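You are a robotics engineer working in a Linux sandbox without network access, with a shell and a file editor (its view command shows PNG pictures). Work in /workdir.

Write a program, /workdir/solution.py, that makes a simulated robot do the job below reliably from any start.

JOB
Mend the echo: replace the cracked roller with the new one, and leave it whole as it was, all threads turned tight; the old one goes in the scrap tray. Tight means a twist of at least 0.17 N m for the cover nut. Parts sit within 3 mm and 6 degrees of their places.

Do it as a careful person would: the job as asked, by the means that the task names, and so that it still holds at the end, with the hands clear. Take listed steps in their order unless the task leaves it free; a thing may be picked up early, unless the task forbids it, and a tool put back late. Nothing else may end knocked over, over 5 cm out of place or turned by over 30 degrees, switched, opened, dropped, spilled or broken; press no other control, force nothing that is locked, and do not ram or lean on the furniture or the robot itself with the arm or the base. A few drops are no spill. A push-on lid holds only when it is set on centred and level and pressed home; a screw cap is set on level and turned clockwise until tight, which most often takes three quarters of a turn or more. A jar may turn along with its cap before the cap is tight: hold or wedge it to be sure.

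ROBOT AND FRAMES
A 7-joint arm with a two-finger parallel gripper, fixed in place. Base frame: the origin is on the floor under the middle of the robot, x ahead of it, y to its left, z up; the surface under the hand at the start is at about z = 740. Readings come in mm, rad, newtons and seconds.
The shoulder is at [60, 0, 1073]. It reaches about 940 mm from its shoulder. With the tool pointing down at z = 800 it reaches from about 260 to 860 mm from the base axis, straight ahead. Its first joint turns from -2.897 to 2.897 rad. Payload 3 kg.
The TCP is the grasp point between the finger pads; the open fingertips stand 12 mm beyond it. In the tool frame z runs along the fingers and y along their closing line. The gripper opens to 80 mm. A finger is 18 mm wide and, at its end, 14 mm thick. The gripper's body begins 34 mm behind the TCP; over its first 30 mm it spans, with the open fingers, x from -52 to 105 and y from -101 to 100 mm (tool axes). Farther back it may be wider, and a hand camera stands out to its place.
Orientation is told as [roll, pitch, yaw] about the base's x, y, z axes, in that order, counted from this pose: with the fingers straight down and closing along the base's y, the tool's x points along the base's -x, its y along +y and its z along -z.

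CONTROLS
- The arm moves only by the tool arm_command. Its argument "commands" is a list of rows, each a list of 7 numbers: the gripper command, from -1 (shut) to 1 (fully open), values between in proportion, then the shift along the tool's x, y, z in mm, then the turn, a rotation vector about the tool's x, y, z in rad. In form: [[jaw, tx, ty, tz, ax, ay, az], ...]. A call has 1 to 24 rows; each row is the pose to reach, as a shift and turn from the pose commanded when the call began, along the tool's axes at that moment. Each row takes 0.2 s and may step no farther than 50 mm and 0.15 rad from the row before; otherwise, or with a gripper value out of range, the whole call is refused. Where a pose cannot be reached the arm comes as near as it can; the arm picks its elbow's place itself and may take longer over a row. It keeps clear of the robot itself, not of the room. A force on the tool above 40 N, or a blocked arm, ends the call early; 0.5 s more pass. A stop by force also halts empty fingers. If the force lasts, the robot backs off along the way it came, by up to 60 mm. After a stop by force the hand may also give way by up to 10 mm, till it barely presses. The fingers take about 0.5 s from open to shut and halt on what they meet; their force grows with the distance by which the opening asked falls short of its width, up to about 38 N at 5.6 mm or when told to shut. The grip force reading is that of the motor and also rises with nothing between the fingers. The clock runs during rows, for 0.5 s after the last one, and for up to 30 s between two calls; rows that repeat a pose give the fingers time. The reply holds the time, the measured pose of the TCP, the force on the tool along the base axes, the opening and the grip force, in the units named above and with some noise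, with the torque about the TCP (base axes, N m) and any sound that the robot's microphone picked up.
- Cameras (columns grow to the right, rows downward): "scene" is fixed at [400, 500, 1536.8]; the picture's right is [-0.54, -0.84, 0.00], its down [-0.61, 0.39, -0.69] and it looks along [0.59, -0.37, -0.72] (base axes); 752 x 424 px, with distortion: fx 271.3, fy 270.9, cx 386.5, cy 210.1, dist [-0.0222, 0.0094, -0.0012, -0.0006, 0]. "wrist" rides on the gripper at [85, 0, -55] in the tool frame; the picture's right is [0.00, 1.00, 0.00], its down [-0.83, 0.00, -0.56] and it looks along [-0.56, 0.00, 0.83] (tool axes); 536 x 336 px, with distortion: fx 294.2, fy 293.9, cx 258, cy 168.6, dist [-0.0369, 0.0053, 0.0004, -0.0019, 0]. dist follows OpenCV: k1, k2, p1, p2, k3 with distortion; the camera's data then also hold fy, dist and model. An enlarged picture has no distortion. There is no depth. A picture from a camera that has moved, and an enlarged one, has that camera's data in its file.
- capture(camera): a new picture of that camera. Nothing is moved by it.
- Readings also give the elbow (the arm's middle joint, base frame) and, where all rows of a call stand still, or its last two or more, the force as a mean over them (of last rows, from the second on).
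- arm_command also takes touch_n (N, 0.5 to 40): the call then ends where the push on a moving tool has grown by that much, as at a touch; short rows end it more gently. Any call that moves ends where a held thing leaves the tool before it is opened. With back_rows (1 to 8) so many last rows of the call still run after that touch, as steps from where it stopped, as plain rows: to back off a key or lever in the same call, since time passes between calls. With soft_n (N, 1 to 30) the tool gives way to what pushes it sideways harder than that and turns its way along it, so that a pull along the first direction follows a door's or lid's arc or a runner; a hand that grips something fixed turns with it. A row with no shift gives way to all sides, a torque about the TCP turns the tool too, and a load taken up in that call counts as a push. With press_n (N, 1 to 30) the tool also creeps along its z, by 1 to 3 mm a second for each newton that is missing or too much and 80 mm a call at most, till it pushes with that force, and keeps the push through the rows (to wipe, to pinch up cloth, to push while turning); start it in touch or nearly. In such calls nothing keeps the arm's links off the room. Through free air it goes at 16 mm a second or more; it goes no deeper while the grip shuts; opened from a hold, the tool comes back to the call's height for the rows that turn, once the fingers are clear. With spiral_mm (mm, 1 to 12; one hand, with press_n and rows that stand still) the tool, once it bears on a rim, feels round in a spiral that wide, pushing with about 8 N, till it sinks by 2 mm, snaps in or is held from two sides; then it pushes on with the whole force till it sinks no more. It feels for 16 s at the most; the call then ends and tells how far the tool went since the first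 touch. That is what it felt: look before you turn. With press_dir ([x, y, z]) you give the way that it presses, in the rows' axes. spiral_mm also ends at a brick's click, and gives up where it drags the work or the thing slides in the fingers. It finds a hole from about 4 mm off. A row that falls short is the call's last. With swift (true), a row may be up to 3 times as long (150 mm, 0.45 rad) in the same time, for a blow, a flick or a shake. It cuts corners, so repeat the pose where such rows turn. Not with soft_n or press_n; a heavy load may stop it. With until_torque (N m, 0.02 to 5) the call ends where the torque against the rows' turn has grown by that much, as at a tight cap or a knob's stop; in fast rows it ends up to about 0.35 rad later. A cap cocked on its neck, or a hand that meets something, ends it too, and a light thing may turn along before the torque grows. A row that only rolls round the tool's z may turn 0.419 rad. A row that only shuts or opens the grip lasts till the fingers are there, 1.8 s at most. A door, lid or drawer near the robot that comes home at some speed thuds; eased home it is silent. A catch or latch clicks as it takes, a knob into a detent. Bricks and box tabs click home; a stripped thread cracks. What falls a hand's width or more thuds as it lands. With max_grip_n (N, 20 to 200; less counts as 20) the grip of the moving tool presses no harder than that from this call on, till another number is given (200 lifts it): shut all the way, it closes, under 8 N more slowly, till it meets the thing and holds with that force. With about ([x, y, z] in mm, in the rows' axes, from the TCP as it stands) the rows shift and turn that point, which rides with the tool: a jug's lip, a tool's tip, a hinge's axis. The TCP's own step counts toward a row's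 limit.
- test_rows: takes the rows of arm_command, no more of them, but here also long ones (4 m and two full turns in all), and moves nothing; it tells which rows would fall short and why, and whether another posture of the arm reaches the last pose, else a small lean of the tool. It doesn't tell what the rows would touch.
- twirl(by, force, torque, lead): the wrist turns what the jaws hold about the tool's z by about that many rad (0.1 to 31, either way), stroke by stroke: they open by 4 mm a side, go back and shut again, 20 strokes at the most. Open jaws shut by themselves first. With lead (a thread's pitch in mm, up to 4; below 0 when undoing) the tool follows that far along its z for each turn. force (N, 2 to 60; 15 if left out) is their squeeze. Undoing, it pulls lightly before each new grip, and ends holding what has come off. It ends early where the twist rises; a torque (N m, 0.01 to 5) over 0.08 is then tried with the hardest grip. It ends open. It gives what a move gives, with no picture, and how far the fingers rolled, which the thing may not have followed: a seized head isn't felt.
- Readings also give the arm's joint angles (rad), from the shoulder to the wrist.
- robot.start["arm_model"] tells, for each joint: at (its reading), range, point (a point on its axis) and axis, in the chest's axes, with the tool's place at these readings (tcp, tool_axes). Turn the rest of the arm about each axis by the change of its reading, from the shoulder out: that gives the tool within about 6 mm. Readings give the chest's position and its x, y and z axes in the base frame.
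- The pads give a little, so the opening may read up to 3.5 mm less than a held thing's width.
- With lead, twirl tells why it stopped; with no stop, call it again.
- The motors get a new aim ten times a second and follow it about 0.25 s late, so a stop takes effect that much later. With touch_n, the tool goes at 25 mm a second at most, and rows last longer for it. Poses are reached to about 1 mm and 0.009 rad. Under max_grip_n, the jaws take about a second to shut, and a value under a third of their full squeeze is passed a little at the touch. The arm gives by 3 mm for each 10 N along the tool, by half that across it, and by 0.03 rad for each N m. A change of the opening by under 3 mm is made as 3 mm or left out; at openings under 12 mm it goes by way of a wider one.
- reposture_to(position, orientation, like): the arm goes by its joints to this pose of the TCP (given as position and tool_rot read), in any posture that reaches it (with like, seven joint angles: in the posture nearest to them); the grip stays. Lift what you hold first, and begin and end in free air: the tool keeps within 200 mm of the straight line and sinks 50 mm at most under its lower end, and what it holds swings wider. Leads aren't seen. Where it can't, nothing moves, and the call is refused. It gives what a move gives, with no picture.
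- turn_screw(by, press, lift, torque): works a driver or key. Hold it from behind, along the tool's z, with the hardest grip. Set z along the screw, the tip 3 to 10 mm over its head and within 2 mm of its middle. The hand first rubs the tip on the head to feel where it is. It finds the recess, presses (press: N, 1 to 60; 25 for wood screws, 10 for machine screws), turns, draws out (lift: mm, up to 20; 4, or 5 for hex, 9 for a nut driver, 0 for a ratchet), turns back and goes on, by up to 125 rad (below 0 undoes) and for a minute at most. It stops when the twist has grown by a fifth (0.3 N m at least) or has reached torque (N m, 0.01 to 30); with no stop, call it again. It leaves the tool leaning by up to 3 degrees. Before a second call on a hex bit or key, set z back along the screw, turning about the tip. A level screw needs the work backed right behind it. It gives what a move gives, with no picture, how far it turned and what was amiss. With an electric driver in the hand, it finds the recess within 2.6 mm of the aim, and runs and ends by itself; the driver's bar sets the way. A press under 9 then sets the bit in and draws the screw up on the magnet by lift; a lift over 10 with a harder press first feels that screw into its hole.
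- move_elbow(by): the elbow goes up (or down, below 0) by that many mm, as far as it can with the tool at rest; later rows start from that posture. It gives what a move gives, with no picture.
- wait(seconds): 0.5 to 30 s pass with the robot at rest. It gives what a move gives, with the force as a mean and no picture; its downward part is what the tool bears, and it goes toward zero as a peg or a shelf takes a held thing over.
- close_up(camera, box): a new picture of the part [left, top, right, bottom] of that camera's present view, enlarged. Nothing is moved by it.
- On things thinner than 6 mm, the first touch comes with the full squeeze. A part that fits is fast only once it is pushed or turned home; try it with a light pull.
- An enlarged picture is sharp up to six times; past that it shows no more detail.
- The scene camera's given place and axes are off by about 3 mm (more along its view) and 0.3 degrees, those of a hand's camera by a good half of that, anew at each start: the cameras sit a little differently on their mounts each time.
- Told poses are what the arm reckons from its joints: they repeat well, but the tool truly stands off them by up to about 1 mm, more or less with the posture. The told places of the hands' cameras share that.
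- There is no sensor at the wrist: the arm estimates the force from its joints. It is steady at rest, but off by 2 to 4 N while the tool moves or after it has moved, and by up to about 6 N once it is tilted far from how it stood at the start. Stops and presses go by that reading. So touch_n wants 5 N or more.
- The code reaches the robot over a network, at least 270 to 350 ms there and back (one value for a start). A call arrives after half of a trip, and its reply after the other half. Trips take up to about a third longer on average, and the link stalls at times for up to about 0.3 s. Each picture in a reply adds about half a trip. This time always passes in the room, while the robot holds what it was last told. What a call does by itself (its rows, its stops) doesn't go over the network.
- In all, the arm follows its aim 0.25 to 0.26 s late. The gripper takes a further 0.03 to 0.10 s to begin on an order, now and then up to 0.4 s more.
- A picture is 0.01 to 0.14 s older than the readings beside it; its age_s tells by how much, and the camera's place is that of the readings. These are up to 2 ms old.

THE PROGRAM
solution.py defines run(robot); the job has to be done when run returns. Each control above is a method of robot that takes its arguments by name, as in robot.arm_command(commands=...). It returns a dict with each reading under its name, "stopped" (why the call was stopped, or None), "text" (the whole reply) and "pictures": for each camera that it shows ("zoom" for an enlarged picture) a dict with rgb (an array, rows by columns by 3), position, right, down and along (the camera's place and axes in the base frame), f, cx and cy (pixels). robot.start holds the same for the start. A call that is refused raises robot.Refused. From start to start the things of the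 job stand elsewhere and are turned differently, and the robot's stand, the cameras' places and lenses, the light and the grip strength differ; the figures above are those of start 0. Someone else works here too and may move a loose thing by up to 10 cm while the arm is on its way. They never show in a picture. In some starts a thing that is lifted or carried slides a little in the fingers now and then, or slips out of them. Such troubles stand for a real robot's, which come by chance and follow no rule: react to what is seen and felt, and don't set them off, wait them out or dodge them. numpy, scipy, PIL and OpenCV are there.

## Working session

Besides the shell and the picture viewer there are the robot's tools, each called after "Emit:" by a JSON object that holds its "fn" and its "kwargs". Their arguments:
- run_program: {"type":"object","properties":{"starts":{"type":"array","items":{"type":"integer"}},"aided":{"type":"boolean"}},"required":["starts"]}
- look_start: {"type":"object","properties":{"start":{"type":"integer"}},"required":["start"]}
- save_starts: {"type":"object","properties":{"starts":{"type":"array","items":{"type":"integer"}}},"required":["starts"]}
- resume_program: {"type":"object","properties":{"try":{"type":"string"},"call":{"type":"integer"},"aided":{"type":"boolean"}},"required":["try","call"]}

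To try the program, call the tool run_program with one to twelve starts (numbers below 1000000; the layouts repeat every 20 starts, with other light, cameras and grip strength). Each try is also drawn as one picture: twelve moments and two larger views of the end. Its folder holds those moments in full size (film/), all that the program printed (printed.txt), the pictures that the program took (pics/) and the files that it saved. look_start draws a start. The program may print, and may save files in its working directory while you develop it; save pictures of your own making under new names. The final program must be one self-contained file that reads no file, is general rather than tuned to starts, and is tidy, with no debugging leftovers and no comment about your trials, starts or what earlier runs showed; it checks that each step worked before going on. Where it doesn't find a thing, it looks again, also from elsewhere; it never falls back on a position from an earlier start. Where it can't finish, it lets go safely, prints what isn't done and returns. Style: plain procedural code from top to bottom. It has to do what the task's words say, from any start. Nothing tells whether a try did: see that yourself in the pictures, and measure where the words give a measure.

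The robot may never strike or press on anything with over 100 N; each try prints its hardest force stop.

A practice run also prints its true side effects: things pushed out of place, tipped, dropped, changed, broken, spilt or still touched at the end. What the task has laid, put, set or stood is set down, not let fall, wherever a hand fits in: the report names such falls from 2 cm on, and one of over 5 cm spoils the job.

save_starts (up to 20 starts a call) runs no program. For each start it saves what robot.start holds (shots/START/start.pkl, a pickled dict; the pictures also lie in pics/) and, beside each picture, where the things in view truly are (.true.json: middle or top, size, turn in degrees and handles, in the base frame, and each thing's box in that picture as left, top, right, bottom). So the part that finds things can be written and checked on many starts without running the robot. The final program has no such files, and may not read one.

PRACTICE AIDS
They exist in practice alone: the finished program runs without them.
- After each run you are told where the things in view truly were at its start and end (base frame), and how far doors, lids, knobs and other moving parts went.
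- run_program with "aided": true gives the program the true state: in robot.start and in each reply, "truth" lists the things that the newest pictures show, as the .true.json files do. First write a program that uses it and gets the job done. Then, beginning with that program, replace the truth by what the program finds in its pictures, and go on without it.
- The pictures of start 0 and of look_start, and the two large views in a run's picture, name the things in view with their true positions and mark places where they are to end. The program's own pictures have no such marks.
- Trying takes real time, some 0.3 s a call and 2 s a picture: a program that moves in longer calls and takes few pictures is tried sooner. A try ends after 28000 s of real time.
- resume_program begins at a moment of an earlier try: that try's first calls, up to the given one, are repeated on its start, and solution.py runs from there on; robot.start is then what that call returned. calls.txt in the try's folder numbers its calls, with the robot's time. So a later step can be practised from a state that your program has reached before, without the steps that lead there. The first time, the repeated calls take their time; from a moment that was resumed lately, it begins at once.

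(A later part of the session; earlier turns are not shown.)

```bash
cd /workdir && cat src/f_find.py src/d_plan.py; cat dev/hook.py; cat dev/t32.py
```

```text
# ---------------------------------------------------------------- finding the echo, the tray and the new roller

def survey(angle, reach=490.0):
    angle = np.clip(angle, -1.4, 1.9)
    travel(at_height(SHOULDER + reach * heading(angle)[:2], 1070.0), angle, 0.33, 80.0)
    return look()


def find_echo(scene):
    """Find the echo, measure it and the hand camera's mounting, and return the views from high up."""
    hint = azimuth(deck_candidates([scene, S.first_view], 1)[0])
    for middle in (hint, azimuth(S.position), hint + 1.0, hint - 1.0):
        views = [survey(middle + side) for side in (-0.4, 0.0, 0.4)]
        pose, share = find_deck(views)
        if share < 0.8:
            guess = deck_candidates(views, 1)[0]
            views.append(survey(azimuth(guess), np.clip(reach_of(guess) - 60, 380, 600)))
            pose, share = find_deck(views)
        if share > 0.72:
            break
    else:
        raise Unfinished('the echo was not found')
    S.echo = face_front(views, pose)
    S.cover_side = min((0.0, np.pi), key=lambda side: abs(wrist_turn(S.echo[2] + side, S.echo) - 0.6))
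    for yaw, z, back in ((S.echo[2] + np.pi / 2, 980, 50), (azimuth(pose) + 2.35, 910, 50),
                         (azimuth(pose) + 0.8, 910, 40), (azimuth(pose) - 0.8, 910, 50)):
        travel(at_height(pose, z) - back * heading(yaw), yaw)
        views.append(look())
    if calibrate(views) < 0.55:
        raise Unfinished('the echo could not be measured')
    return views[:-3]


def check_echo(view):
    """Measure the echo anew in a view from nearby."""
    pose, share, _ = fit_edges([view], deck_outline, S.echo, (2, 2, 0.02), (8, 4, 2))
    if share < 0.4:
        rough, rough_share = find_deck([view])
        rough[2] = S.echo[2] + wrap(2 * (rough[2] - S.echo[2])) / 2
        if rough_share > 0.6:
            pose, share, _ = fit_edges([view], deck_outline, rough, (2, 2, 0.02), (8, 4, 2))
    if share > 0.4:
        S.echo = pose


def map_room(views):
    """Map the table and find the tray. Returns the middle of the new roller."""
    for more in ((), ((0.8, 490), (-0.8, 490)), ((-0.4, 380), (0.4, 380), (0.4, 600), (-0.4, 600))):
        views = views + [survey(azimuth(S.echo) + side, reach) for side, reach in more]
        map_table(views)
        trays = [tray for tray in map(find_tray, views) if tray]
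        middles = square_grid(S.echo, 600, 2.5, TABLE_Z + ROLLER.height / 2).reshape(-1, 3)
        middles = middles[map_value(S.on_table, middles) & (map_value(S.room, middles) < 1)
                          & (echo_distance(middles) > 10)]
        upright = np.broadcast_to(np.eye(3), (len(middles), 3, 3))
        scores = np.max([pose_scores([view], ROLLER, middles, upright, 1.9) for view in views], axis=0)
        if trays and scores.max() > 0.6:
            S.tray = max(trays, key=lambda tray: (tray.whole, tray.area)).pose
            return middles[np.argmax(scores)]
    raise Unfinished('the new roller or the scrap tray was not found')


def check_tray():
    """Measure the tray anew from above."""
    for yaw in view_yaws(at_height(S.tray, TABLE_Z)):
        tray = find_tray(look_at(at_height(S.tray, TABLE_Z), yaw, 200))
        if tray:
            S.tray = tray.pose
            if tray.whole:
                return
    raise Setback('the scrap tray was not seen')


# ---------------------------------------------------------------- finding a part

def resting_poses(item, around, half, step):
    """Middles and axes of the ways in which a part can lie within half (mm) of a point."""
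    part, ground = item.part, height_map(but=item)
    if part is COVER:
        yaws = yaw_of(item.axes) + np.arange(-half, half + 1, step) / 110
        choices = [euler_axes([(0, pitch, yaw) for pitch in np.linspace(-0.6, 0.6, 13)]) for yaw in yaws]
    else:
        ground = -widened(-ground, 4)
        yaws = np.arange(0, 2 * np.pi, np.pi / (12 if half < 30 else 6))
        choices = [euler_axes([(0, eighths * np.pi / 4, yaw)]) for eighths in range(3 if part is ROLLER else 5)
                   for yaw in (yaws if eighths % 4 else [0])]
    spots, skin = square_grid(around, half, step, 0.0).reshape(-1, 3), surface_of(part, part.radius / 2)
    middles, axes = [], []
    for tips in choices:
        heights = np.array([-headroom(ground, spots, skin @ tip.T) for tip in tips])
        middles.append(spots + heights.min(0)[:, None] * UP)
        axes.append(tips[heights.argmin(0)])
    for z in np.linspace(part.seat, part.tip, 4)[:3]:
        if np.linalg.norm(on_echo(item.place, z)[:2] - around[:2]) < 1.4 * half:
            middles.append([on_echo(item.place, z)])
            axes.append([seated_axes()])
    return np.vstack(middles), np.vstack(axes)


def is_leaning(part, axes):
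    return part is not COVER and 0.3 < abs(axes[2, 2]) < 0.95


def likeliest(views, item, around, half, step, count):
    """The resting poses that the views confirm best, as scores, middles and axes, all well apart."""
    middles, axes = resting_poses(item, around, half, step)
    scores = pose_scores(views, item.part, middles, axes, 0.65 * step)
    scores *= 1 - 0.002 * np.minimum(np.linalg.norm((middles - item.middle)[:, :2], axis=-1), 120)
    scores[(reach_of(middles) > 830) | ~map_value(S.on_table, middles)] = 0
    for other in S.items:
        if other is not item and not other.lost and COVER not in (other.part, item.part):
            scores[np.linalg.norm(middles - other.middle, axis=-1) < 11] = 0
    poses = []
    for _ in range(count):
        best = np.argmax(scores)
        poses.append((scores[best], middles[best], axes[best]))
        alike = (axes[:, :, 2] @ axes[best, :, 2] > 0.8) | (half > 30)
        scores[alike & (np.linalg.norm(middles - middles[best], axis=-1) < min(20, half / 2))] = 0
    return poses


def sliding(part, axes, reach):
    """The freedom of a part that keeps its height and its tilt."""
    turn = 0.05 if part is COVER else 0.3 * (abs(axes[2, 2]) < 0.97)
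    return freedom_of(reach * np.eye(3)[:2], [turn * UP] if turn else [])


def is_other_roller(views, item, middle, axes):
    """Whether a roller is plainly not the one sought: the old one is brown where the new one is black."""
    points = middle + 0.85 * surface_of(ROLLER, 2.0)[None] @ axes.T
    colours = np.log(np.hstack([sample(view.rgb, project(view, points)) for view in views]) + 5.0)
    redness = np.median(colours[..., 0] - colours[..., 1])
    return redness < 0.22 if item.worn else redness > 0.42


def best_pose(views, item):
    """The score, middle and axes of the pose near a part's last one that two close views confirm best."""
    part = item.part

    def slid(middle, axes, bonus=0.0):
        score, *pose = fit_pose(views, part, middle, axes, sliding(part, axes, 3), 0.7)
        return (score + bonus - 0.07 * is_leaning(part, axes), *pose)

    fits = [slid(item.middle, item.axes, 0.05 * (not item.lost))]
    if fits[0][0] > 0.7 and not item.lost and part is not COVER:
        return fits[0]
    fits += [slid(middle, axes) for _, middle, axes in likeliest(views, item, item.middle, 16, 2.0, 5)]
    for _, middle, axes in sorted(fits, key=lambda fit: -fit[0])[:2]:
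        turns = axes.T * [[0.4], [0.1], [0.04]] if part is COVER else 0.5 * axes.T[:2]
        for over in (1, -1) if part in (NUT, CAP) else (1,):
            score, *pose = fit_pose(views, part, middle, axes * (1, over, over), freedom_of(5 * np.eye(3), turns), 0.7)
            fits.append((score - 0.07, *pose))
    return max(fits, key=lambda fit: fit[0])


def locate(item):
    """Look at a part closely from two sides and note how it lies. Tells whether it is there."""
    part, point = item.part, item.middle
    height = max(TRAVEL_Z - point[2], 150 if part is COVER else 75)
    views = [look_at(point, yaw, height, part is not COVER) for yaw in view_yaws(point)[:2]]
    score, middle, axes = best_pose(views, item)
    if score < LEAST_SCORE or len(misses_near(item, middle)) > 4:
        return False
    if part is ROLLER and is_other_roller(views, item, middle, axes):
        return False
    item.middle, item.axes, item.lost = middle, axes, False
    return True


def search(item):
    """Look for a part round where it was last, and then farther off."""
    last, axes, item.lost = item.middle, item.axes, True
    for offset in [np.zeros(3)] + [200 * heading(azimuth(last) + k * np.pi / 3) for k in (3, 2, 4, 1, 5, 0)]:
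        around = at_height(last + offset, map_value(widened(height_map(), 30), last + offset).clip(0, DECK_Z))
        if not (map_value(S.on_table, around) and 300 < reach_of(around) < 820):
            continue
        views = [look_at(around, yaw, 170) for yaw in view_yaws(around)]
        if echo_distance(around) < 0:
            check_echo(views[0])
        item.middle, item.axes = last, axes
        guesses = likeliest(views, item, around, 120, 4.0 if item.part is COVER else 3.0, 5)
        for score, item.middle, item.axes in guesses:
            if score > 0.6 * LEAST_SCORE and locate(item):
                return
    item.middle, item.axes = last, axes
    raise Missing(f'the {item.name} was not found')


def find(item):
    if item.lost or not locate(item):
        search(item)


def inspect_held():
    """Measure how the held part sits between the fingers. A shift along the line of sight is the least sure."""
    part, (x, y, z) = S.held.part, S.axes.T
    middle, axes = S.position + S.axes @ S.held_middle, S.axes @ S.held_axes
    if part is COVER:
        view, freedom = look(), freedom_of([3 * y, 12 * x, 20 * z], [0.15 * y])
    else:
        view, freedom = look_closely(middle, 3), freedom_of([3 * y, 7 * x, 7 * z], [0.3 * y])
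    score, seen_middle, seen_axes = fit_pose([view], part, middle, axes, freedom, 0.4)
    step = np.r_[(seen_middle - middle) @ S.axes, Rotation.from_matrix(seen_axes @ axes.T).as_rotvec() @ S.axes]
    step[1] = 0.0
    sight = np.r_[unit((middle - eye_of(view)) @ S.axes), 0, 0, 0]
    across = step - (step @ sight) * sight
    if score > (0.2 if part is COVER else 0.4):
        has_slid = np.linalg.norm(across * [1, 1, 1, 20, 20, 20]) > 1.5 or abs(step @ sight) > 5
        S.held_middle, S.held_axes = nudged(S.held_middle, S.held_axes, step if has_slid else across / 2)


# ---------------------------------------------------------------- what stands on the table

def seated_axes():
    """The axes of a fitted part. The cover's x points the way in which the hand faces while it holds it."""
    return turn_z(S.echo[2] + S.cover_side)


def new_item(name, part, place, spot=None, worn=False):
    """A part of the job, as fitted. place is where on the echo it belongs, spot where on the deck it waits."""
    return SimpleNamespace(name=name, part=part, place=place, spot=spot, worn=worn, lost=False, fast=True,
                           middle=on_echo(place, part.seat), axes=seated_axes(), strokes=THREAD_STROKES, misses=[])


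def surface_of(part, step):
    """Points on a part in its own frame."""
    if part is COVER:
        return np.vstack([block((-80, 80), (-25, 25), (10, 10), step), block((-110, 110), (-12, 12), (10, 10), step),
                          block((-80, 80), (-25, -25), (-10, 8), step), block((-80, 80), (25, 25), (-10, 8), step)])
    radius, angle, z = block((0, part.radius / step), (0, 2 * np.pi * part.radius / step),
                             (-part.height / 2 / step, part.height / 2 / step), 1.0).T * step
    skin = (radius == radius.max()) | (abs(z) == z.max())
    radius[(part is NUT) & (z < -2.6)] *= 0.6
    return np.stack([radius * np.cos(angle / part.radius), radius * np.sin(angle / part.radius), z], -1)[skin]


ECHO_POINTS = np.vstack([block((x - dx, x + dx), (y - dy, y + dy), (z, z), 1.3) for x, y, dx, dy, z in FIXTURES])
TAPE_POINTS = polyline(np.array(TAPE_LOOP, float), 1.0, 0, 812.0)[0]
TRAY_POINTS = block((-49, 49), (-49, 49), (TABLE_Z, TABLE_Z), 1.3)
TRAY_POINTS[:, 2] += np.where(abs(TRAY_POINTS[:, :2]).max(-1) > 45, 26, 4)


def height_map(but=None, tape=True):
    """The height of the table and of the known things on it, leaving out one part."""
    points = np.vstack([placed(ECHO_POINTS, S.echo), placed(TRAY_POINTS, S.tray)] + [placed(TAPE_POINTS, S.echo)] * tape
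                       + [item.middle + surface_of(item.part, 1.3) @ item.axes.T for item in S.items
                          if item is not but and item is not S.held and not item.lost])
    ground = np.full((1001, 1001), TABLE_Z, np.float32)
    np.maximum.at(ground, map_cells(ground, points), points[:, 2])
    return ground


def widened(ground, margin):
    size = 2 * round(margin / 2) + 1
    return cv2.dilate(ground, cv2.getStructuringElement(cv2.MORPH_ELLIPSE, (size, size)))


def map_strangers():
    """The height to allow for whatever else stands on the table; the leaflets rise away from their feet."""
    strange = cv2.resize(np.uint8(S.room == 0), (1001, 1001)) & (widened(height_map(), 14) == TABLE_Z)
    rise = cv2.resize(np.minimum(3 * S.clutter_depth, 120), (1001, 1001))
    S.strangers = TABLE_Z + 52 * cv2.morphologyEx(strange, cv2.MORPH_OPEN, np.ones((7, 7), np.uint8)) + rise


def headroom(ground, origins, offsets):
    """How far the lowest of some points is over the ground, for each of many origins."""
    points = origins[..., None, :] + offsets
    return (points[..., 2] - map_value(ground, points)).min(-1)


# ---------------------------------------------------------------- room for the hand

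HAND_BODY = np.vstack([block((-52, 105), (-101, 101), (-34, -34), 8.0),
                       block((-70, -70), (-70, 70), (-240, -70), 14.0)])
HAND_BULK = block((-52, 105), (-101, 101), (-34, -34), 25.0)


def finger_points(opening):
    finger = np.vstack([block((-9, 9), (0, thickness), (z, z), 4.0)
                        for z, thickness in ((12, 14), (0, 16), (-12, 20), (-24, 24))]) + (0, opening / 2, 0)
    return np.vstack([finger, finger * (1, -1, 1)])


def wrist_turn(yaw, point):
    """A tool yaw counted from the arm's direction, within the last joint's range."""
    return wrap(yaw - azimuth(np.asarray(point).T) - 0.785) + 0.785


def posture_cost(tcps, yaw, pitch):
    """How awkward a pose is for the arm: stretched, with a straight wrist or near the last joint's stop."""
    x, _, z = tool_axes(yaw, pitch).T
    outward = unit(at_height(tcps - at_height(SHOULDER, 0.0), 0.0))
    for _ in range(3):
        side = unit(outward - (outward @ z)[:, None] * z)
        span = tcps - 207 * z - 88 * side - at_height(SHOULDER, SHOULDER_Z)
        length = np.linalg.norm(span, axis=-1, keepdims=True)
        level = unit(at_height(span, 0.0))
        slope = np.arcsin(span[:, 2:] / length) - np.arccos(np.clip((length ** 2 + 47500) / (786 * length), -1, 1))
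        outward = np.cos(slope + 0.21) * level + np.sin(slope + 0.21) * UP
    bend = np.arccos(outward @ z)
    turn = wrap(np.arctan2(np.cross(side, x) @ z, -side @ x) - 0.785) + 0.785
    beyond = (length[:, 0] > 705) | (np.maximum(abs(turn - 0.785), abs(wrist_turn(yaw, tcps) - 0.785)) > 2.45)
    return RULED_OUT * beyond + 30 * np.maximum(0, 0.3 - bend) + 1.5 * abs(turn - 0.4)


def clearance_maps(item):
    """For the fingers, the ground without a part at growing margins; last, the ground for the hand's body."""
    ground = height_map(but=item)
    return [height_map(item, tape=False), *(widened(ground, margin) for margin in (2, 5, 10)), widened(height_map(), 7)]


def hand_cost(maps, tcps, yaw, pitch, opening):
    """How bad it is to have the hand at each of these places."""
    axes = tool_axes(yaw, pitch)
    body_room = headroom(maps[-1], tcps, HAND_BODY @ axes.T)
    cost = RULED_OUT * (body_room < 2) + 0.7 * np.maximum(0, 14 - body_room) + posture_cost(tcps, yaw, pitch)
    fingers, bulk = finger_points(opening) @ axes.T, HAND_BULK @ axes.T
    for ground, penalty in zip(maps, (RULED_OUT, 50, 12, 3)):
        cost += penalty * (headroom(ground, tcps, fingers) < 1)
    if pitch:
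        cost += 40 * (headroom(S.strangers, tcps, bulk) < -20)
    return cost + 60 * map_value(S.clutter, tcps[:, None] + bulk).mean(-1)


def tilt_cost(tilt):
    """How bad it is to let go of a part so far from upright: it rights itself, lies down or stands on its head."""
    return np.interp(abs(tilt), (0, 0.5, 0.7, 1.9, 2.1, np.pi), (0, 15, 50, 70, 130, 150))


def levelling_pitch(part, axes_in_tool):
    """The tool's pitch at which a held part stands upright. A roller does so on either face."""
    x, _, z = axes_in_tool[:, 2]
    pitch = np.arctan2(x, -z)
    return wrap(2 * pitch - 0.4) / 2 + 0.2 if part is ROLLER else pitch


def closing_lines(item):
    """The tool's yaws for gripping a part, each with its span between the fingers and the least that may shrink to."""
    part, axis = item.part, item.axes[:, 2]
    if part is COVER:
        return [(yaw_of(item.axes), part.width, part.width)]
    yaws = np.arange(0, 2 * np.pi, np.pi / 24) + (S.echo[2] if abs(axis[2]) > 0.97 else np.arctan2(axis[1], axis[0]))
    slants = np.arcsin(np.minimum([abs(axis @ heading(yaw + np.pi / 2)) for yaw in yaws], 1))
    spans = part.width * np.cos(slants) + part.height * np.sin(slants)
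    return zip(yaws, spans, np.where(slants < 0.14, part.width, part.height))


def misses_near(item, middle):
    return [(yaw, pitch) for where, yaw, pitch in item.misses if np.linalg.norm(where - middle) < 8]


def choose_grasp(item):
    """The best way to take a part as it lies, so that it can be set down upright."""
    part, maps, options = item.part, clearance_maps(item), []
    grip = part.grip if abs(item.axes[2, 2]) > 0.9 else 3.0
    aside, lift = np.reshape(np.meshgrid((-4.5, 0.0, 4.5), (0.0, 1.5, 3.0, 4.5, 6.0)), (2, -1))
    for yaw, span, width in closing_lines(item):
        tcps = item.middle + aside[:, None] * heading(yaw) + (grip + lift[:, None]) * UP
        for pitch in (0.0, 0.2, -0.2, 0.32, -0.32, -0.42, 0.45, 0.6, 0.75):
            level = levelling_pitch(part, tool_axes(yaw, pitch).T @ item.axes)
            left = level - np.clip(level, *LEAN_RANGE)
            tried = sum(abs(np.sin(yaw - a)) < 0.3 and abs(pitch - b) < 0.15 for a, b in misses_near(item, item.middle))
            cost = 12 * abs(pitch) + 1.5 * (span - width) + 30 * tried
            if width != part.width:
                cost += (95 + 90 * abs(item.axes[2, 2])) * (not item.worn)
            elif not item.worn:
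                cost += 20 * (abs(level) > 0.1) + tilt_cost(left)
            for play in (10, 5):
                costs = cost + hand_cost(maps, tcps, yaw, pitch, span + play) + 3 * (lift + abs(aside) + 10 - play)
                options.append(SimpleNamespace(cost=costs.min(), offset=tcps[np.argmin(costs)] - item.middle, yaw=yaw,
                                               pitch=pitch, span=span, width=width, opening=span + play))
    return min(options, key=lambda option: option.cost)


def resting_tcps(spots, floor, yaw, pitch):
    """The TCPs at which the held part stands on a floor with its middle over the spots."""
    axes = tool_axes(yaw, pitch)
    lowest = (surface_of(S.held.part, 3.0) @ (axes @ S.held_axes).T)[:, 2].min()
    return at_height(spots, floor - lowest) - axes @ S.held_middle


def choose_place(spots, floor, spot_costs):
    """The best of some spots to stand the held part on, as upright as can be: cost, TCP, yaw and pitch."""
    item, maps, options = S.held, clearance_maps(S.held), []
    square = S.held_width == item.part.width
    level, yaws = levelling_pitch(item.part, S.held_axes) * square, S.tray[2] + np.arange(0, 2 * np.pi, np.pi / 12)
    grips = at_height(spots, floor + item.part.height / 2 + item.part.grip)
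    taking = np.array([hand_cost(maps, grips, yaw, 0.0, item.part.width + 10) for yaw in yaws]) * (not item.worn)
    if item.part is not COVER:
        upright = square and LEAN_RANGE[0] <= level <= LEAN_RANGE[1]
        taking[:] = taking.min(0) + (0 if upright else 0.5 * np.minimum(taking, 100).mean(0))
    for pitch in np.unique(np.clip(level, *np.multiply(LEAN_RANGE, [[1.0], [0.9], [0.75], [0.3]]).T)):
        for yaw, taking_costs in zip(yaws, taking):
            axes, tcps = tool_axes(yaw, pitch), resting_tcps(spots, floor, yaw, pitch)
            lowest = min((finger_points(0) @ axes[2]).min(), (HAND_BODY @ axes[2]).min() - 1.5)
            hover = np.clip(1.5 + floor - tcps[0, 2] - lowest, 0, 15)
            tcps += hover * UP
            outline = (S.held_middle + surface_of(item.part, 12.0) @ S.held_axes.T) @ axes.T
            costs = np.maximum(hand_cost(maps, tcps, yaw, pitch, S.opening + 10), taking_costs) + hover
            costs += spot_costs(tcps[:, None] + outline) + RULED_OUT * (headroom(maps[3], tcps, outline) < -3)
            costs += 5 * abs(wrist_turn(yaw, tcps) - wrist_turn(S.angles[2], S.position)) + tilt_cost(level - pitch)
            options.append((costs.min(), *tcps[np.argmin(costs)], yaw, pitch))
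    cost, *tcp, yaw, pitch = min(options)
    return cost, np.array(tcp), yaw, pitch


def table_place():
    """Where and how the hand best stands the held part on the bare table."""
    spots = square_grid(S.position, 400, 16.0, TABLE_Z).reshape(-1, 3)
    spots = spots[(map_value(S.room, spots) > S.held.part.radius + 6) & (reach_of(spots) > 320)]
    others = [item.middle for item in S.items if item is not S.held and item.middle[2] < TABLE_Z + 20]

    def spot_costs(outlines):
        room = map_value(S.room, outlines).min(-1)
        crowding = sum(np.maximum(0, 120 - np.linalg.norm(outlines - other, axis=-1).min(-1)) for other in others)
        return (RULED_OUT * (room < 2) + 0.5 * np.maximum(0, 40 - room) + 0.12 * crowding
                + 0.05 * np.linalg.norm(outlines.mean(1) - S.position, axis=-1))

    return choose_place(spots, TABLE_Z, spot_costs)


def tray_place():
    """Where and how the hand best stands the held part in the tray."""
    spots = placed(square_grid((0, 0), 18, 6.0, 0.0).reshape(-1, 3), S.tray)
    return choose_place(spots, TABLE_Z + 4, lambda _: 0.2 * np.linalg.norm(spots[:, :2] - S.tray[:2], axis=-1))




# ======== development hook ========
import pickle as _pickle, builtins as _b, sys as _sys, traceback as _tb
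np.set_printoptions(precision=2, suppress=True, linewidth=200)
_LOG, _TXT = [], []
_DROP = 0.0
_RNG = np.random.default_rng()
def print(*a):
    _TXT.append(f"[{len(_LOG)} t={S.reply['time']}] " + ' '.join(str(x) for x in a))
class _Spy:
    def __init__(self, robot): self._r = robot; self.start = robot.start; self.Refused = robot.Refused
    def __getattr__(self, name):
        def call(**kw):
            f = _sys._getframe(1); stack = []
            while f and f.f_code.co_name != 'run': stack += [f.f_code.co_name] * (f.f_code.co_name != 'outer'); f = f.f_back
            if name == 'arm_command' and 'carry' in stack and len(kw['commands']) > 3 and not hasattr(S.held, 'hit') and _RNG.random() < _DROP:
                S.held.hit = 1
                rows = kw['commands']; k = int(_RNG.integers(0, len(rows) - 1)); j = jaw_for(S.opening + 9)
                kw = dict(kw, commands=rows[:k] + [[j] + q[1:] for q in rows[k:k + 2]] + [[j] + rows[k + 1][1:]] * 2 + [[-1] + rows[k + 1][1:]] * 6)
                kw['commands'] = kw['commands'][:24]
                print('   INJECT', S.held.name, k, len(rows))
                r = self._r.arm_command(**kw)
                if r['gripper_width'] > S.held_width - 4: r = self._r.arm_command(commands=[[-1, 0, 0, 0, 0, 0, 0]])
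            else:
                r = getattr(self._r, name)(**kw)
            e = dict(name=name, kw=kw, reply=dict(r), stack=stack[::-1])
            if name in ('capture', 'close_up'):
                e['state'] = dict(position=S.position, axes=S.axes, opening=S.opening, mount=np.array(S.mount), echo=getattr(S, 'echo', None),
                    held=getattr(S.held, 'name', None), held_middle=getattr(S, 'held_middle', None), tray=getattr(S, 'tray', None), held_axes=getattr(S, 'held_axes', None),
                    items=[dict(vars(i), part=None, middle=np.array(i.middle)) for i in getattr(S, 'items', [])])
            _LOG.append(e)
            if r.get('stopped') and 'as much as was asked' not in str(r['stopped']) or r.get('heard') or 'out of reach' in r.get('text', ''):
                print('   !!', '>'.join(stack[::-1][1:]), str(r.get('stopped'))[:110], r.get('heard'), r.get('position'), 'REACH' * ('out of reach' in r['text']))
            return r
        return call
def _wrap(name, before, after):
    inner = globals()[name]
    def outer(*a, **k):
        b = before(*a, **k) if before else None
        r = inner(*a, **k)
        print('  ' + name, *after(r, b, *a, **k))
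        return r
    globals()[name] = outer
_tilt = lambda axes: round(np.degrees(np.arccos(np.clip(axes[2, 2], -1, 1))))
_wrap('best_pose', None, lambda r, b, views, item: (item.name, round(r[0], 2), r[1], r[1] - item.middle, 'tilt', _tilt(r[2])))
_wrap('calibrate', None, lambda r, b, views: (S.echo, S.mount, r))
_wrap('check_echo', lambda v: S.echo, lambda r, b, v: ((S.echo - b) * [1, 1, 57.3],))
_wrap('choose_grasp', None, lambda r, b, item: (item.name, round(r.cost, 1), r.offset, round(wrist_turn(r.yaw, item.middle), 2), r.pitch, round(r.span), r.width))
_wrap('choose_place', None, lambda r, b, *a: (S.held.name, round(r[0], 1), r[1], round(wrist_turn(r[2], r[1]), 2), round(r[3], 2)))
_wrap('inspect_held', lambda: S.held_middle, lambda r, b: (S.held.name, S.held_middle - b))
_wrap('slide_on', None, lambda r, b, item, pitch: (item.name, r, S.position - tcp_over_pin(item, item.part.seat + 5 * (item.part is NUT), pitch), pitch))
_wrap('likeliest', None, lambda r, b, views, item, around, half, *a: (item.name, half, *[f"| {g[0]:.2f} {g[1].round()} {g[2][2, 2]:.1f}" for g in r if half > 30]))
_run = run
def run(robot):
    try:
        _run(_Spy(robot))
    except Exception:
        _TXT.append(_tb.format_exc())
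    open('log.txt', 'w').write('\n'.join(_TXT) + '\n')
    _pickle.dump(dict(log=_LOG, start=robot.start), open('log.pkl', 'wb'))
    _b.print(_TXT[-1][-300:] if _TXT else '')
import pickle,glob,os,sys,numpy as np
np.set_printoptions(precision=2,suppress=True,linewidth=220)
for p in sorted(sum((glob.glob('/workdir/runs/'+a) for a in sys.argv[1:]),[])):
    d=pickle.load(open(p+'/log.pkl','rb'))['log']; R=[e['reply'] for e in d if 'joint angles' in e['reply']]
    q=np.array([r['joint angles'] for r in R]); el=np.array([r['elbow'] for r in R]); pos=np.array([r['position'] for r in R])
    az=np.arctan2(pos[:,1],pos[:,0]-60); side=-(el[:,0]-60)*np.sin(az)+el[:,1]*np.cos(az)
    k=np.linspace(0,len(q)-1,8).astype(int)
    print(os.path.basename(p),'q1',q[:,0].min(),q[:,0].max(),'q3',q[:,2].min(),q[:,2].max(),'q7',q[:,6].min(),q[:,6].max(),'elbow z',el[:,2].min(),'side',side[k].round().astype(int),'reach',sum('out of reach' in r['text'] for r in R), 'rep',sum(e['name'] in ('reposture_to','move_elbow') for e in d))
```

```bash
cd /workdir && python3 dev/t32.py '022*' '023*' '031*'; cat src/b_vision.py
```

```text
022_start100 q1 -0.195 0.71 q3 -0.124 0.73 q7 -2.229 1.339 elbow z 1214.9 side [  1 -36 -41 -31   5 -10 -91 -22] reach 0 rep 0
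022_start101 q1 -0.117 1.122 q3 -0.56 0.471 q7 -2.407 1.613 elbow z 1130.1 side [  4  11   0  63  30  18 -63 -20] reach 0 rep 0
022_start102 q1 -0.901 0.876 q3 -0.515 1.04 q7 -2.562 1.468 elbow z 1163.2 side [   1   20    7   -7  -78 -124 -132  -72] reach 0 rep 0
022_start103 q1 -0.768 0.611 q3 -0.405 0.887 q7 -2.988 1.37 elbow z 1153.0 side [ -9 -36 -37  12  12 -29 -78 -68] reach 0 rep 0
022_start104 q1 -0.953 0.457 q3 -0.237 0.988 q7 -3.096 1.869 elbow z 1172.2 side [   1   21  -54   -2  -45  -68 -130  -92] reach 0 rep 0
022_start105 q1 -0.161 1.264 q3 -0.744 0.712 q7 -3.149 1.812 elbow z 1096.1 side [  2  34  -8 -58  -8 -41  22   8] reach 0 rep 0
022_start106 q1 0.007 1.538 q3 -1.244 0.611 q7 -2.468 1.709 elbow z 1214.2 side [  6  29  17  38  23 -52 -81 -16] reach 0 rep 0
022_start107 q1 -1.71 0.857 q3 -0.506 2.039 q7 -2.944 1.794 elbow z 1198.0 side [ -1   1   3  21   3  74 140 170] reach 0 rep 0
022_start108 q1 -0.201 1.007 q3 -0.398 0.534 q7 -2.321 1.262 elbow z 1152.0 side [  3  38 -45  -6   1 -73 -68 -22] reach 0 rep 0
022_start109 q1 -0.696 0.941 q3 -0.497 0.86 q7 -2.508 1.365 elbow z 1113.9 side [  1  -2 -13 -15   4  -7 -85 -28] reach 0 rep 0
022_start110 q1 -0.85 0.883 q3 -0.597 1.038 q7 -2.52 1.489 elbow z 1156.9 side [   0   -5  -33  -33  -74  -23 -150  -87] reach 0 rep 0
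022_start111 q1 -0.845 0.7 q3 -0.213 1.258 q7 -2.435 1.634 elbow z 1233.0 side [   5   -4  -33  -22   17  -59 -138  -61] reach 0 rep 0
023_start105 q1 -0.187 0.836 q3 -0.251 0.716 q7 -2.299 1.332 elbow z 1095.9 side [  2 -50 -25  -2 -27 -85 -79 -27] reach 0 rep 0
023_start112 q1 -0.379 0.897 q3 -0.152 0.761 q7 -2.222 1.367 elbow z 1125.2 side [  1 -19 -29 -64 -79 -20 -94 -37] reach 0 rep 0
023_start113 q1 -0.805 0.576 q3 -0.264 1.112 q7 -2.402 1.592 elbow z 1190.0 side [   2  -11  -25  -71  -59  -23 -135  -64] reach 0 rep 0
023_start114 q1 -0.351 0.864 q3 -0.34 0.798 q7 -2.361 1.356 elbow z 1157.9 side [  3   1  -7   8 -29 -75 -85 -33] reach 0 rep 0
023_start115 q1 -0.716 0.841 q3 -0.471 1.136 q7 -2.442 1.511 elbow z 1235.9 side [   3  -22  -32   38  -12  -54 -151   25] reach 0 rep 0
023_start116 q1 0.363 1.391 q3 -0.62 0.34 q7 -2.389 1.15 elbow z 1211.9 side [  5  23  11  39  46 -31 -39 -26] reach 0 rep 0
023_start117 q1 -1.429 1.545 q3 0.023 2.505 q7 -2.393 1.927 elbow z 1127.1 side [   0   -1  -37  -73 -123  -19   85   92] reach 0 rep 0
023_start118 q1 -0.239 1.148 q3 -0.22 0.784 q7 -2.213 1.377 elbow z 1233.1 side [ -8 -75   6 -61   9 -23 -12  -4] reach 0 rep 0
023_start119 q1 -0.127 0.714 q3 -0.305 0.572 q7 -2.29 1.267 elbow z 1154.8 side [  2  35 -11  -8 -64 -78 -58   1] reach 0 rep 0
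031_start53 q1 -0.435 1.721 q3 -1.297 0.559 q7 -2.604 1.686 elbow z 1196.0 side [ 21 127 -13  21  13   4 -72 -22] reach 0 rep 0
031_start54 q1 -0.255 1.162 q3 -0.641 0.194 q7 -2.447 1.737 elbow z 1155.1 side [  4  50  39 -11   4   2  20  38] reach 0 rep 0
031_start55 q1 -0.258 2.398 q3 -1.981 0.649 q7 -2.601 1.728 elbow z 1211.1 side [ 13   9   9   1 131   1 -59   2] reach 0 rep 0
031_start56 q1 -0.005 1.075 q3 -0.274 0.707 q7 -2.389 1.78 elbow z 1129.0 side [  2 -51  17 -48   5   5  23  16] reach 0 rep 0
031_start58 q1 -0.246 0.988 q3 -0.119 0.84 q7 -2.232 1.808 elbow z 1222.0 side [  1 -70   6  -3 -33   1 -77  -3] reach 0 rep 0
031_start59 q1 -0.08 0.841 q3 -0.524 0.641 q7 -2.763 1.232 elbow z 1160.1 side [   5  -29    6    2 -101  -70   23   -1] reach 0 rep 0
031_start61 q1 -0.302 2.862 q3 -2.471 0.887 q7 -2.944 2.075 elbow z 1088.9 side [  -2   30  -65   23   33    3 -228   -8] reach 47 rep 0
031_start63 q1 -2.431 0.857 q3 -0.375 2.456 q7 -3.018 1.74 elbow z 1154.9 side [-18  -9  -9  20 -62 -25 197 113] reach 0 rep 0
# ---------------------------------------------------------------- pictures and edges

def view_of(picture, on_hand=True):
    """A picture with its camera as told, and the pose of the hand that carries it."""
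    return SimpleNamespace(
        rgb=picture['rgb'], grey=picture['rgb'].astype(np.float32) @ np.float32([0.5, 0.4, 0.1]),
        told_eye=np.array(picture['position'], float),
        told_axes=np.array([picture['right'], picture['down'], picture['along']], float).T,
        focal=np.array([picture['f'], picture.get('fy', picture['f'])]),
        centre=np.array([picture['cx'], picture['cy']]) - 0.5, dist=picture.get('dist', np.zeros(5)),
        on_hand=on_hand, position=S.position, axes=S.axes, opening=S.opening)


def eye_of(view):
    return view.told_eye + view.axes @ S.mount[:3] * view.on_hand


def project(view, points):
    """Pixels of points in the base frame, with the hand camera's mounting error taken out."""
    axes = Rotation.from_rotvec(view.axes @ S.mount[3:] * view.on_hand).as_matrix() @ view.told_axes
    local = (points - eye_of(view)) @ axes
    depth = np.maximum(local[..., 2], 1.0)
    x, y = np.clip(local[..., 0] / depth, -2, 2), np.clip(local[..., 1] / depth, -2, 2)
    k1, k2, p1, p2, k3 = view.dist
    r2 = x * x + y * y
    scale = 1 + r2 * (k1 + r2 * (k2 + r2 * k3))
    bent = np.stack([x * scale + 2 * p1 * x * y + p2 * (r2 + 2 * x * x),
                     y * scale + 2 * p2 * x * y + p1 * (r2 + 2 * y * y)], -1)
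    return np.where(local[..., 2:] > 1, bent * view.focal + view.centre, -1e4)


def shown(view, points, pixels, margin=2):
    """Which of the points are inside the picture and not behind a finger."""
    rows, columns = view.grey.shape
    inside = (pixels > margin).all(-1) & (pixels < np.array([columns, rows]) - 1 - margin).all(-1)
    if not view.on_hand:
        return inside
    eye = (eye_of(view) - view.position) @ view.axes
    ray = (points - eye_of(view)) @ view.axes
    share = -eye[0] / np.minimum(ray[..., 0], -1e-6)
    hit = eye + share[..., None] * ray
    return inside & ~((share < 0.9) & (hit[..., 2] < 22) & (abs(hit[..., 1]) > view.opening / 2 - 6))


def sample(image, pixels):
    """Image values at an array (rows, columns, 2) of pixel places."""
    return cv2.remap(image, pixels.astype(np.float32), None, cv2.INTER_LINEAR, borderMode=cv2.BORDER_REPLICATE)


def gradient(grey, blur):
    smooth = cv2.GaussianBlur(np.log(grey + 20), (0, 0), blur)
    return np.dstack([cv2.Sobel(smooth, cv2.CV_32F, 1, 0), cv2.Sobel(smooth, cv2.CV_32F, 0, 1)]) * blur / 8


def edge_pixels(view, points, tangents):
    """Pixels of an outline and the normals that point to its left, which is a top face's inside."""
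    pixels = project(view, points)
    along = unit(project(view, points + 0.2 * tangents) - pixels)
    return pixels, np.stack([along[..., 1], -along[..., 0]], -1)


def edge_support(view, slopes, outline):
    """How well each of many outlines lies on the picture's edges, from 0 to 1, for edges in four directions."""
    points, tangents, sides, weights = outline
    pixels, normals = edge_pixels(view, points, tangents)
    slope = sample(slopes, pixels)
    across = (slope * normals).sum(-1)
    along2 = (slope * slope).sum(-1) - across ** 2
    support = across ** 2 / (across ** 2 + 4 * along2 + 0.018 ** 2) * (across * sides >= 0)
    seen = weights * shown(view, points, pixels)
    shares = (normals @ np.array([(1, 0.7, 0, -0.7), (0, 0.7, 1, 0.7)])) ** 2
    found, sought, whole = ((values[:, None] @ shares)[:, 0]
                            for values in (support * seen, seen.clip(0), weights.clip(0)))
    return found / np.maximum(sought, 0.8 * whole + 1e-6)


def find_edges(view, outline, reach):
    """The strongest edge within reach (pixels) of each point of an outline, and how many were sought."""
    points, tangents, sides, weights = outline
    pixels, normals = edge_pixels(view, points, tangents)
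    index = np.flatnonzero(shown(view, points, pixels, reach + 2) & (weights > 0))
    pixels, normals, sides = pixels[index], normals[index], sides[index, None]
    steps = np.arange(-reach - 2, reach + 2.1, 0.25)
    lines = pixels[:, None] + steps[:, None] * normals[:, None]
    aside = normals[:, None, ::-1] * [1, -1]
    profile = sum(map_coordinates(view.grey, np.moveaxis(lines + k * aside, -1, 0)[::-1], order=1, mode='nearest')
                  for k in (-1, 0, 1)) / 3
    slope = 4 * gaussian_filter1d(profile, 3, axis=1, order=1)
    slope = np.where(sides == 0, abs(slope), slope * sides)
    best = np.argmax(slope[:, 8:-8], axis=1) + 8
    before, peak, after = (slope[np.arange(len(index)), best + k] for k in (-1, 0, 1))
    offset = steps[best] + 0.125 * (before - after) / np.minimum(before - 2 * peak + after, -1e-6)
    good = (peak > 1 + 0.02 * profile.mean(1)) & (peak > before) & (peak > after)
    return index[good], (pixels + offset[:, None] * normals)[good], normals[good], len(index)


def fit_edges(views, outline_of, start, spread, reaches):
    """Fit the numbers of outline_of(numbers, view) to the edges in the views.

    spread is how far each number may be from its start. Returns the numbers, the share of the
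    visible outline that was found on an edge, and how many points that is.
    """
    start, spread = np.array(start, float), np.array(spread, float)
    numbers = start.copy()
    for reach in reaches:
        edges = [find_edges(view, outline_of(numbers, view), reach) for view in views]

        def misfit(trial):
            return np.concatenate([((project(view, outline_of(trial, view)[0][index]) - pixels) * normals).sum(-1)
                                   for view, (index, pixels, normals, _) in zip(views, edges)])

        for _ in range(5):
            errors = misfit(numbers)
            jacobian = np.array([misfit(numbers + 0.01 * step) - errors for step in np.diag(spread)]).T / 0.01
            trust = 1 / (1 + (errors / (0.2 * reach)) ** 2)
            normal = jacobian.T @ (jacobian * trust[:, None]) + np.eye(len(spread))
            numbers -= spread * np.linalg.solve(normal, jacobian.T @ (errors * trust) + (numbers - start) / spread)
    found = int((abs(misfit(numbers)) < 0.4 * reaches[-1]).sum())
    return numbers, found / max(1, sum(edge[3] for edge in edges)), found


def polyline(corners, step, value, z):
    """Points and tangents along level, straight edges, and a value repeated for each."""
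    points, tangents = [], []
    for a, b in zip(at_height(corners[:-1], z), at_height(corners[1:], z)):
        count = max(1, round(np.linalg.norm(b - a) / step))
        points += [a + (b - a) * (i + 0.5) / count for i in range(count)]
        tangents += [unit(b - a)] * count
    return np.array(points), np.array(tangents), np.full(len(points), value)


# ---------------------------------------------------------------- the echo

DECK_EDGES = polyline(np.array([(-1, -1), (1, -1), (1, 1), (-1, 1), (-1, -1)]) * DECK_HALF, 4.0, 1, DECK_Z)


def deck_outline(pose, view=None):
    """The deck's edges for a pose; a fourth number raises them."""
    points, tangents, sides = DECK_EDGES
    return placed(points, pose) + sum(pose[3:]) * UP, tangents @ turn_z(pose[2]).T, sides, np.ones(len(sides))


def deck_candidates(views, count=4):
    """Poses at which a bright rectangle of the deck's size and height shows in the views."""
    grid = square_grid((0, 0), 900, 3.0, DECK_Z)
    field, seen = np.zeros(grid.shape[:2] + (2,), np.float32), np.zeros(grid.shape[:2], np.float32)
    for view in views:
        pixels = project(view, grid)
        visible = shown(view, grid, pixels, 5)
        slope = gradient(sample(cv2.GaussianBlur(view.grey, (0, 0), 0.7), pixels), 1.3)
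        field += visible[..., None] * slope / (np.linalg.norm(slope, axis=-1, keepdims=True) + 0.08)
        seen += visible
    field /= np.sqrt(np.maximum(seen, 1))[..., None]
    best, best_yaw = np.zeros_like(seen), np.zeros_like(seen)
    for yaw in np.arange(0, np.pi, np.pi / 60):
        points, tangents = deck_outline((0, 0, yaw))[:2]
        kernel = np.zeros((97, 97, 2), np.float32)
        cells = np.round(points[:, :2] / 3).astype(int) + 48
        np.add.at(kernel, (cells[:, 1], cells[:, 0]), np.cross(UP, tangents)[:, :2])
        score = sum(cv2.filter2D(field[..., k], -1, kernel[..., k]) for k in (0, 1))
        best_yaw[score > best] = yaw
        best = np.maximum(best, score)
    best[(reach_of(grid) < 250) | (reach_of(grid) > 850)] = 0
    poses = []
    for _ in range(count):
        cell = np.unravel_index(np.argmax(best), best.shape)
        poses.append(np.array([*grid[cell][:2], best_yaw[cell]]))
        best[np.linalg.norm(grid - grid[cell], axis=-1) < 50] = 0
    return poses


def find_deck(views):
    """The deck's pose, up to a half turn, and the share of its outline that the best view confirms."""
    results = []
    for pose in deck_candidates(views):
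        for view in views:
            fitted, share, found = fit_edges([view], deck_outline, [*pose, 0], (5, 5, 0.05, 5), (7, 4, 3))
            results.append((min(share, found / len(DECK_EDGES[0]) / 0.8), fitted[:3]))
    share, pose = max(results, key=lambda result: result[0])
    return pose, share


def face_front(views, pose):
    """Turn a deck pose by half a turn if the dark cover lies on its rear half."""
    strip = np.stack(np.meshgrid(np.arange(-60, 61, 5.0), np.arange(-35, -19, 5.0)), -1)
    brightness = []
    for yaw in (pose[2], pose[2] + np.pi):
        points = placed(at_height(strip, COVER.seat + COVER.height / 2), (pose[0], pose[1], yaw))
        values = [sample(view.grey, project(view, points))[shown(view, points, project(view, points))]
                  for view in views]
        brightness.append(np.median(np.concatenate(values)))
    return np.array([pose[0], pose[1], wrap(pose[2] + np.pi * (brightness[0] > brightness[1]))])


def calibrate(views):
    """Fit the echo's pose and the hand camera's mounting error to the deck as seen from all sides."""
    def outline_of(numbers, view):
        S.mount = numbers[3:]
        return deck_outline(numbers[:3])

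    numbers, share, _ = fit_edges(views, outline_of, [*S.echo, *S.mount],
                                  (5, 5, 0.05, 2, 2, 3, 0.005, 0.005, 0.005), (9, 6, 3, 2))
    S.echo, S.mount = numbers[:3], numbers[3:]
    return share
```

```bash
cd /workdir && cat src/c_parts.py; ls runs | tail -30; df -h /workdir | tail -1
```

```text
# ---------------------------------------------------------------- the table and the loose things

def echo_distance(points, knobs=11.0):
    """Level distance from the echo's body and the knobs on its front; below 0 over it."""
    outside = abs(in_echo_frame(points)[..., :2] + (0, knobs / 2)) - (120, 80 + knobs / 2)
    return np.linalg.norm(np.maximum(outside, 0), axis=-1) + np.minimum(outside.max(-1), 0)


def behind_echo(eye, points):
    crossings = [points + (eye - points) * (z - points[..., 2:]) / (eye[2] - points[..., 2:])
                 for z in (TABLE_Z + 25, DECK_Z)]
    return (echo_distance(points) < 0) | (echo_distance(crossings[0]) < 0) | (echo_distance(crossings[1]) < 0)


def colours_at(view, points):
    """Log colours at a grid of points on the table, and where the view shows them."""
    pixels = project(view, points)
    colours = np.log(sample(cv2.GaussianBlur(view.rgb.astype(np.float32), (0, 0), 1.2), pixels) + 5)
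    return colours, shown(view, points, pixels, 4) & ~behind_echo(eye_of(view), points)


def distance_map(mask):
    return cv2.distanceTransform(np.uint8(mask), cv2.DIST_L2, 5) * CELL


def map_cells(values, points):
    last = len(values) - 1
    cells = np.clip(np.round((points[..., :2] / MAP_HALF + 1) * last / 2).astype(int), 0, last)
    return cells[..., 1], cells[..., 0]


def map_value(values, points):
    return values[map_cells(values, points)]


def map_table(views):
    """Map the table by its colour: the bare room round each spot, and where the hand may meet clutter."""
    grid = square_grid((0, 0), MAP_HALF, CELL, TABLE_Z)
    gap = echo_distance(grid)
    layers = [colours_at(view, grid) for view in views]
    near = np.concatenate([(colours[..., 0] - colours[..., 2])[seen & (gap > 25) & (gap < 130)]
                           for colours, seen in layers])
    counts, bounds = np.histogram(near, np.arange(-0.5, 0.7, 0.01))
    tint = bounds[np.argmax(gaussian_filter1d(counts.astype(float), 2))] + 0.005
    bare = np.zeros(gap.shape, bool)
    clutter = np.float32((reach_of(grid) > 450) & (gap > 30))
    for colours, seen in layers:
        warmth = colours[..., 0] - colours[..., 2] - tint
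        plain = seen & (abs(warmth) < 0.07) & (np.linalg.norm(np.gradient(colours[..., 1]), axis=0) < 0.06)
        bare |= plain
        if plain.any():
            light_wood = (colours[..., 0] > np.median(colours[..., 0][plain])) & ~is_red(colours)
            clutter = np.where(seen & (warmth > 0.3), 0.1 * light_wood, clutter)
    bare = cv2.morphologyEx(np.uint8(bare), cv2.MORPH_OPEN, np.ones((5, 5), np.uint8))
    _, labels, stats, _ = cv2.connectedComponentsWithStats(bare, connectivity=4)
    bare = np.isin(labels, [k for k in np.unique(labels[gap < 60]) if k and stats[k, cv2.CC_STAT_AREA] > 400])
    if not bare.any():
        raise Unfinished('no bare table was found')
    hull = cv2.convexHull(np.argwhere(bare)[:, ::-1].astype(np.int32))
    S.room = distance_map(bare)
    S.on_table = distance_map(cv2.fillConvexPoly(np.zeros(gap.shape, np.uint8), hull, 1) == 0) < 25
    S.clutter = cv2.morphologyEx(np.float32(clutter * ~bare), cv2.MORPH_OPEN, np.ones((9, 9), np.uint8))
    S.clutter_depth = distance_map(S.clutter > 0.5)


def is_red(colours):
    red, green, blue = np.moveaxis(colours, -1, 0)
    return (red - green > 0.42) & (red - green > 1.25 * (green - blue))


def find_tray(view):
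    """The red tray's pose and area, and whether the view shows all of it; None if it shows none."""
    grid = square_grid(eye_of(view), 600, 3.0, TABLE_Z + 13)
    colours, seen = colours_at(view, grid)
    red = np.uint8(is_red(colours) & seen & map_value(S.on_table, grid))
    red = cv2.morphologyEx(red, cv2.MORPH_CLOSE, np.ones((5, 5), np.uint8))
    best = None
    for contour in cv2.findContours(red, cv2.RETR_EXTERNAL, cv2.CHAIN_APPROX_NONE)[0]:
        middle, sides, angle = cv2.minAreaRect(np.float32(grid[contour[:, 0, 1], contour[:, 0, 0], :2]))
        area = 9 * cv2.contourArea(contour)
        if area > 2500 and max(sides) < 140 and (best is None or area > best.area):
            best = SimpleNamespace(pose=np.array([*middle, np.radians(angle)]), area=area,
                                   whole=min(sides) > 92 and area > 0.8 * sides[0] * sides[1])
    return best


# ---------------------------------------------------------------- the parts in pictures

def round_outline(part, middles, axes, eye):
    """The edges of round parts as seen from eye: points, tangents, sides and weights."""
    middles, axis = middles[..., None, :], axes[..., None, :, 2]
    sight = eye - middles
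    upper = (sight * axis).sum(-1, keepdims=True) > 0
    axis = np.where(upper, axis, -axis)
    over = (sight * axis).sum(-1, keepdims=True)
    flat = sight - over * axis
    toward = unit(flat)
    aside = np.cross(axis, toward)
    tables = [np.array([(*ring, angle, 0) for ring in rings
                        for angle in np.linspace(0, 2 * np.pi, 48 // len(rings), endpoint=False)]
                       + [(part.radius, far, 0, 1, angle, 1) for angle in np.linspace(-1.1, 1.1, 12)]
                       + [(part.radius, depth, 0, 1, angle, 2) for angle in (-1.5, 1.5)
                          for depth in np.linspace(near + 2, far - 2, 4)])
              for rings, (near, far) in ((part.above, part.wall), (part.below, part.height - np.flip(part.wall)))]
    radius, depth, sides, weights, angle, kind = np.split(np.where(upper, *tables), 6, axis=-1)
    points = middles + (part.height / 2 - depth) * axis + radius * (np.cos(angle) * toward + np.sin(angle) * aside)
    tangents = np.where(kind == 2, axis, np.cos(angle) * aside - np.sin(angle) * toward)
    distance = np.linalg.norm(sight, axis=-1, keepdims=True)
    wall = np.clip((np.linalg.norm(flat, axis=-1, keepdims=True) - part.radius) / distance / 0.3, 0, 1)
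    face = np.clip((over - part.height / 2) / distance / 0.2, 0, 1)
    weights *= np.where(kind > 0, wall, np.where((radius < 0.8 * part.radius) | (np.cos(angle) > 0), face, depth != 1))
    return points, tangents, sides[..., 0], weights[..., 0]


def cover_edges():
    """Points, tangents and thicknesses of the end frames and ears, and of the clear hood's long edges."""
    half = [polyline(np.array(corners, float), step, thickness, z) for corners, step, thickness, z in (
        ([(79.5, 13), (79.5, 25), (73.5, 25), (73.5, -25), (79.5, -25), (79.5, -13)], 5.0, 3.0, 10.0),
        ([(82, -12), (110, -12), (110, 12), (82, 12)], 5.0, 3.0, 10.0),
        ([(70, 25), (-70, 25)], 14.0, 0.0, 10.0), ([(70, 25), (-70, 25)], 20.0, 0.0, -10.0))]
    points, tangents, thicknesses = (np.concatenate(column) for column in zip(*half))
    return np.vstack([points, points * [-1, -1, 1]]), np.vstack([tangents, -tangents]), np.tile(thicknesses, 2)


COVER_EDGES = cover_edges()


def cover_outline(middles, axes, eye):
    points, tangents, thicknesses = COVER_EDGES
    points = middles[..., None, :] + points @ np.swapaxes(axes, -1, -2)
    tangents = np.broadcast_to(tangents @ np.swapaxes(axes, -1, -2), points.shape)
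    up = axes[..., None, :, 2]
    facing = ((eye - points) * np.cross(tangents, up)).sum(-1) > 0
    return points - (facing * thicknesses)[..., None] * up, tangents, np.zeros(facing.shape), np.ones(facing.shape)


def part_outline(part, middles, axes, view):
    if part is COVER:
        return cover_outline(middles, axes, eye_of(view))
    return round_outline(part, middles, axes, eye_of(view))


def pixels_per_mm(view, points):
    return view.focal[0] / np.median(np.linalg.norm(points - eye_of(view), axis=-1))


def pose_scores(views, part, middles, axes, grain):
    """How well the views confirm each of many poses of a part, from 0 to 1; grain is the error allowed.

    Of several views the best two count, each by its weakest direction, so that straight edges don't pass for a part.
    """
    scores = np.zeros((len(views), len(middles), 4))
    for view, row in zip(views, scores):
        slopes = gradient(view.grey, max(0.9, 0.6 * grain * pixels_per_mm(view, middles)))
        for first in range(0, len(middles), 2000):
            some = slice(first, first + 2000)
            row[some] = edge_support(view, slopes, part_outline(part, middles[some], axes[some], view))
    if len(views) == 1:
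        return scores[0].mean(-1)
    return np.sqrt(np.sort(scores.min(-1).clip(0), axis=0)[-2:].prod(0))


def nudged(middles, axes, steps):
    return middles + steps[..., :3], Rotation.from_rotvec(steps[..., 3:]).as_matrix() @ axes


def fit_pose(views, part, middle, axes, freedom, grain):
    """The score, middle and axes of the pose that fits the views best.

    Each row of freedom is a shift and a turn by which the part may be off the given pose, either way.
    """
    random = np.random.default_rng(0)
    freedom = np.array(freedom, float)
    count = 250 * len(freedom) ** 2
    best = np.zeros((1, len(freedom)))
    for spread, coarseness in ((1.0, 0.8), (0.3, 0.4), (0.15, 0.1), (0.06, 0.0)):
        tries = random.choice(best, count) + spread * random.uniform(-1, 1, (count, len(freedom)))
        tries = np.vstack([best, np.clip(tries, -1, 1)])
        scores = pose_scores(views, part, *nudged(middle, axes, tries @ freedom), grain + coarseness)
        best = tries[np.argsort(0.04 * np.linalg.norm(tries, axis=-1) - scores)[:round(100 * spread)]]
        best = np.vstack([best, np.zeros(len(freedom))])

    def outline_of(numbers, view):
        return part_outline(part, *nudged(middle, axes, numbers @ freedom), view)

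    scale = pixels_per_mm(views[0], middle)
    numbers = fit_edges(views, outline_of, best[0], np.full(len(freedom), 0.1),
                        (max(2, round(0.6 * scale)), max(2, round(0.35 * scale))))[0]
    return (scores.max(), *nudged(middle, axes, numbers @ freedom))


def freedom_of(shifts=(), turns=()):
    return [[*shift, 0, 0, 0] for shift in shifts] + [[0, 0, 0, *turn] for turn in turns]


022_start108
022_start109
022_start110
022_start111
023_start105
023_start112
023_start113
023_start114
023_start115
023_start116
023_start117
023_start118
023_start119
024_start119
025_start119
026_start119
027_start119
028_start119
029_start119
030_start100
031_start53
031_start54
031_start55
031_start56
031_start58
031_start59
031_start61
031_start63
032_start117
033_start117
/dev/vda        252G  7.1G   75G   9% /
```

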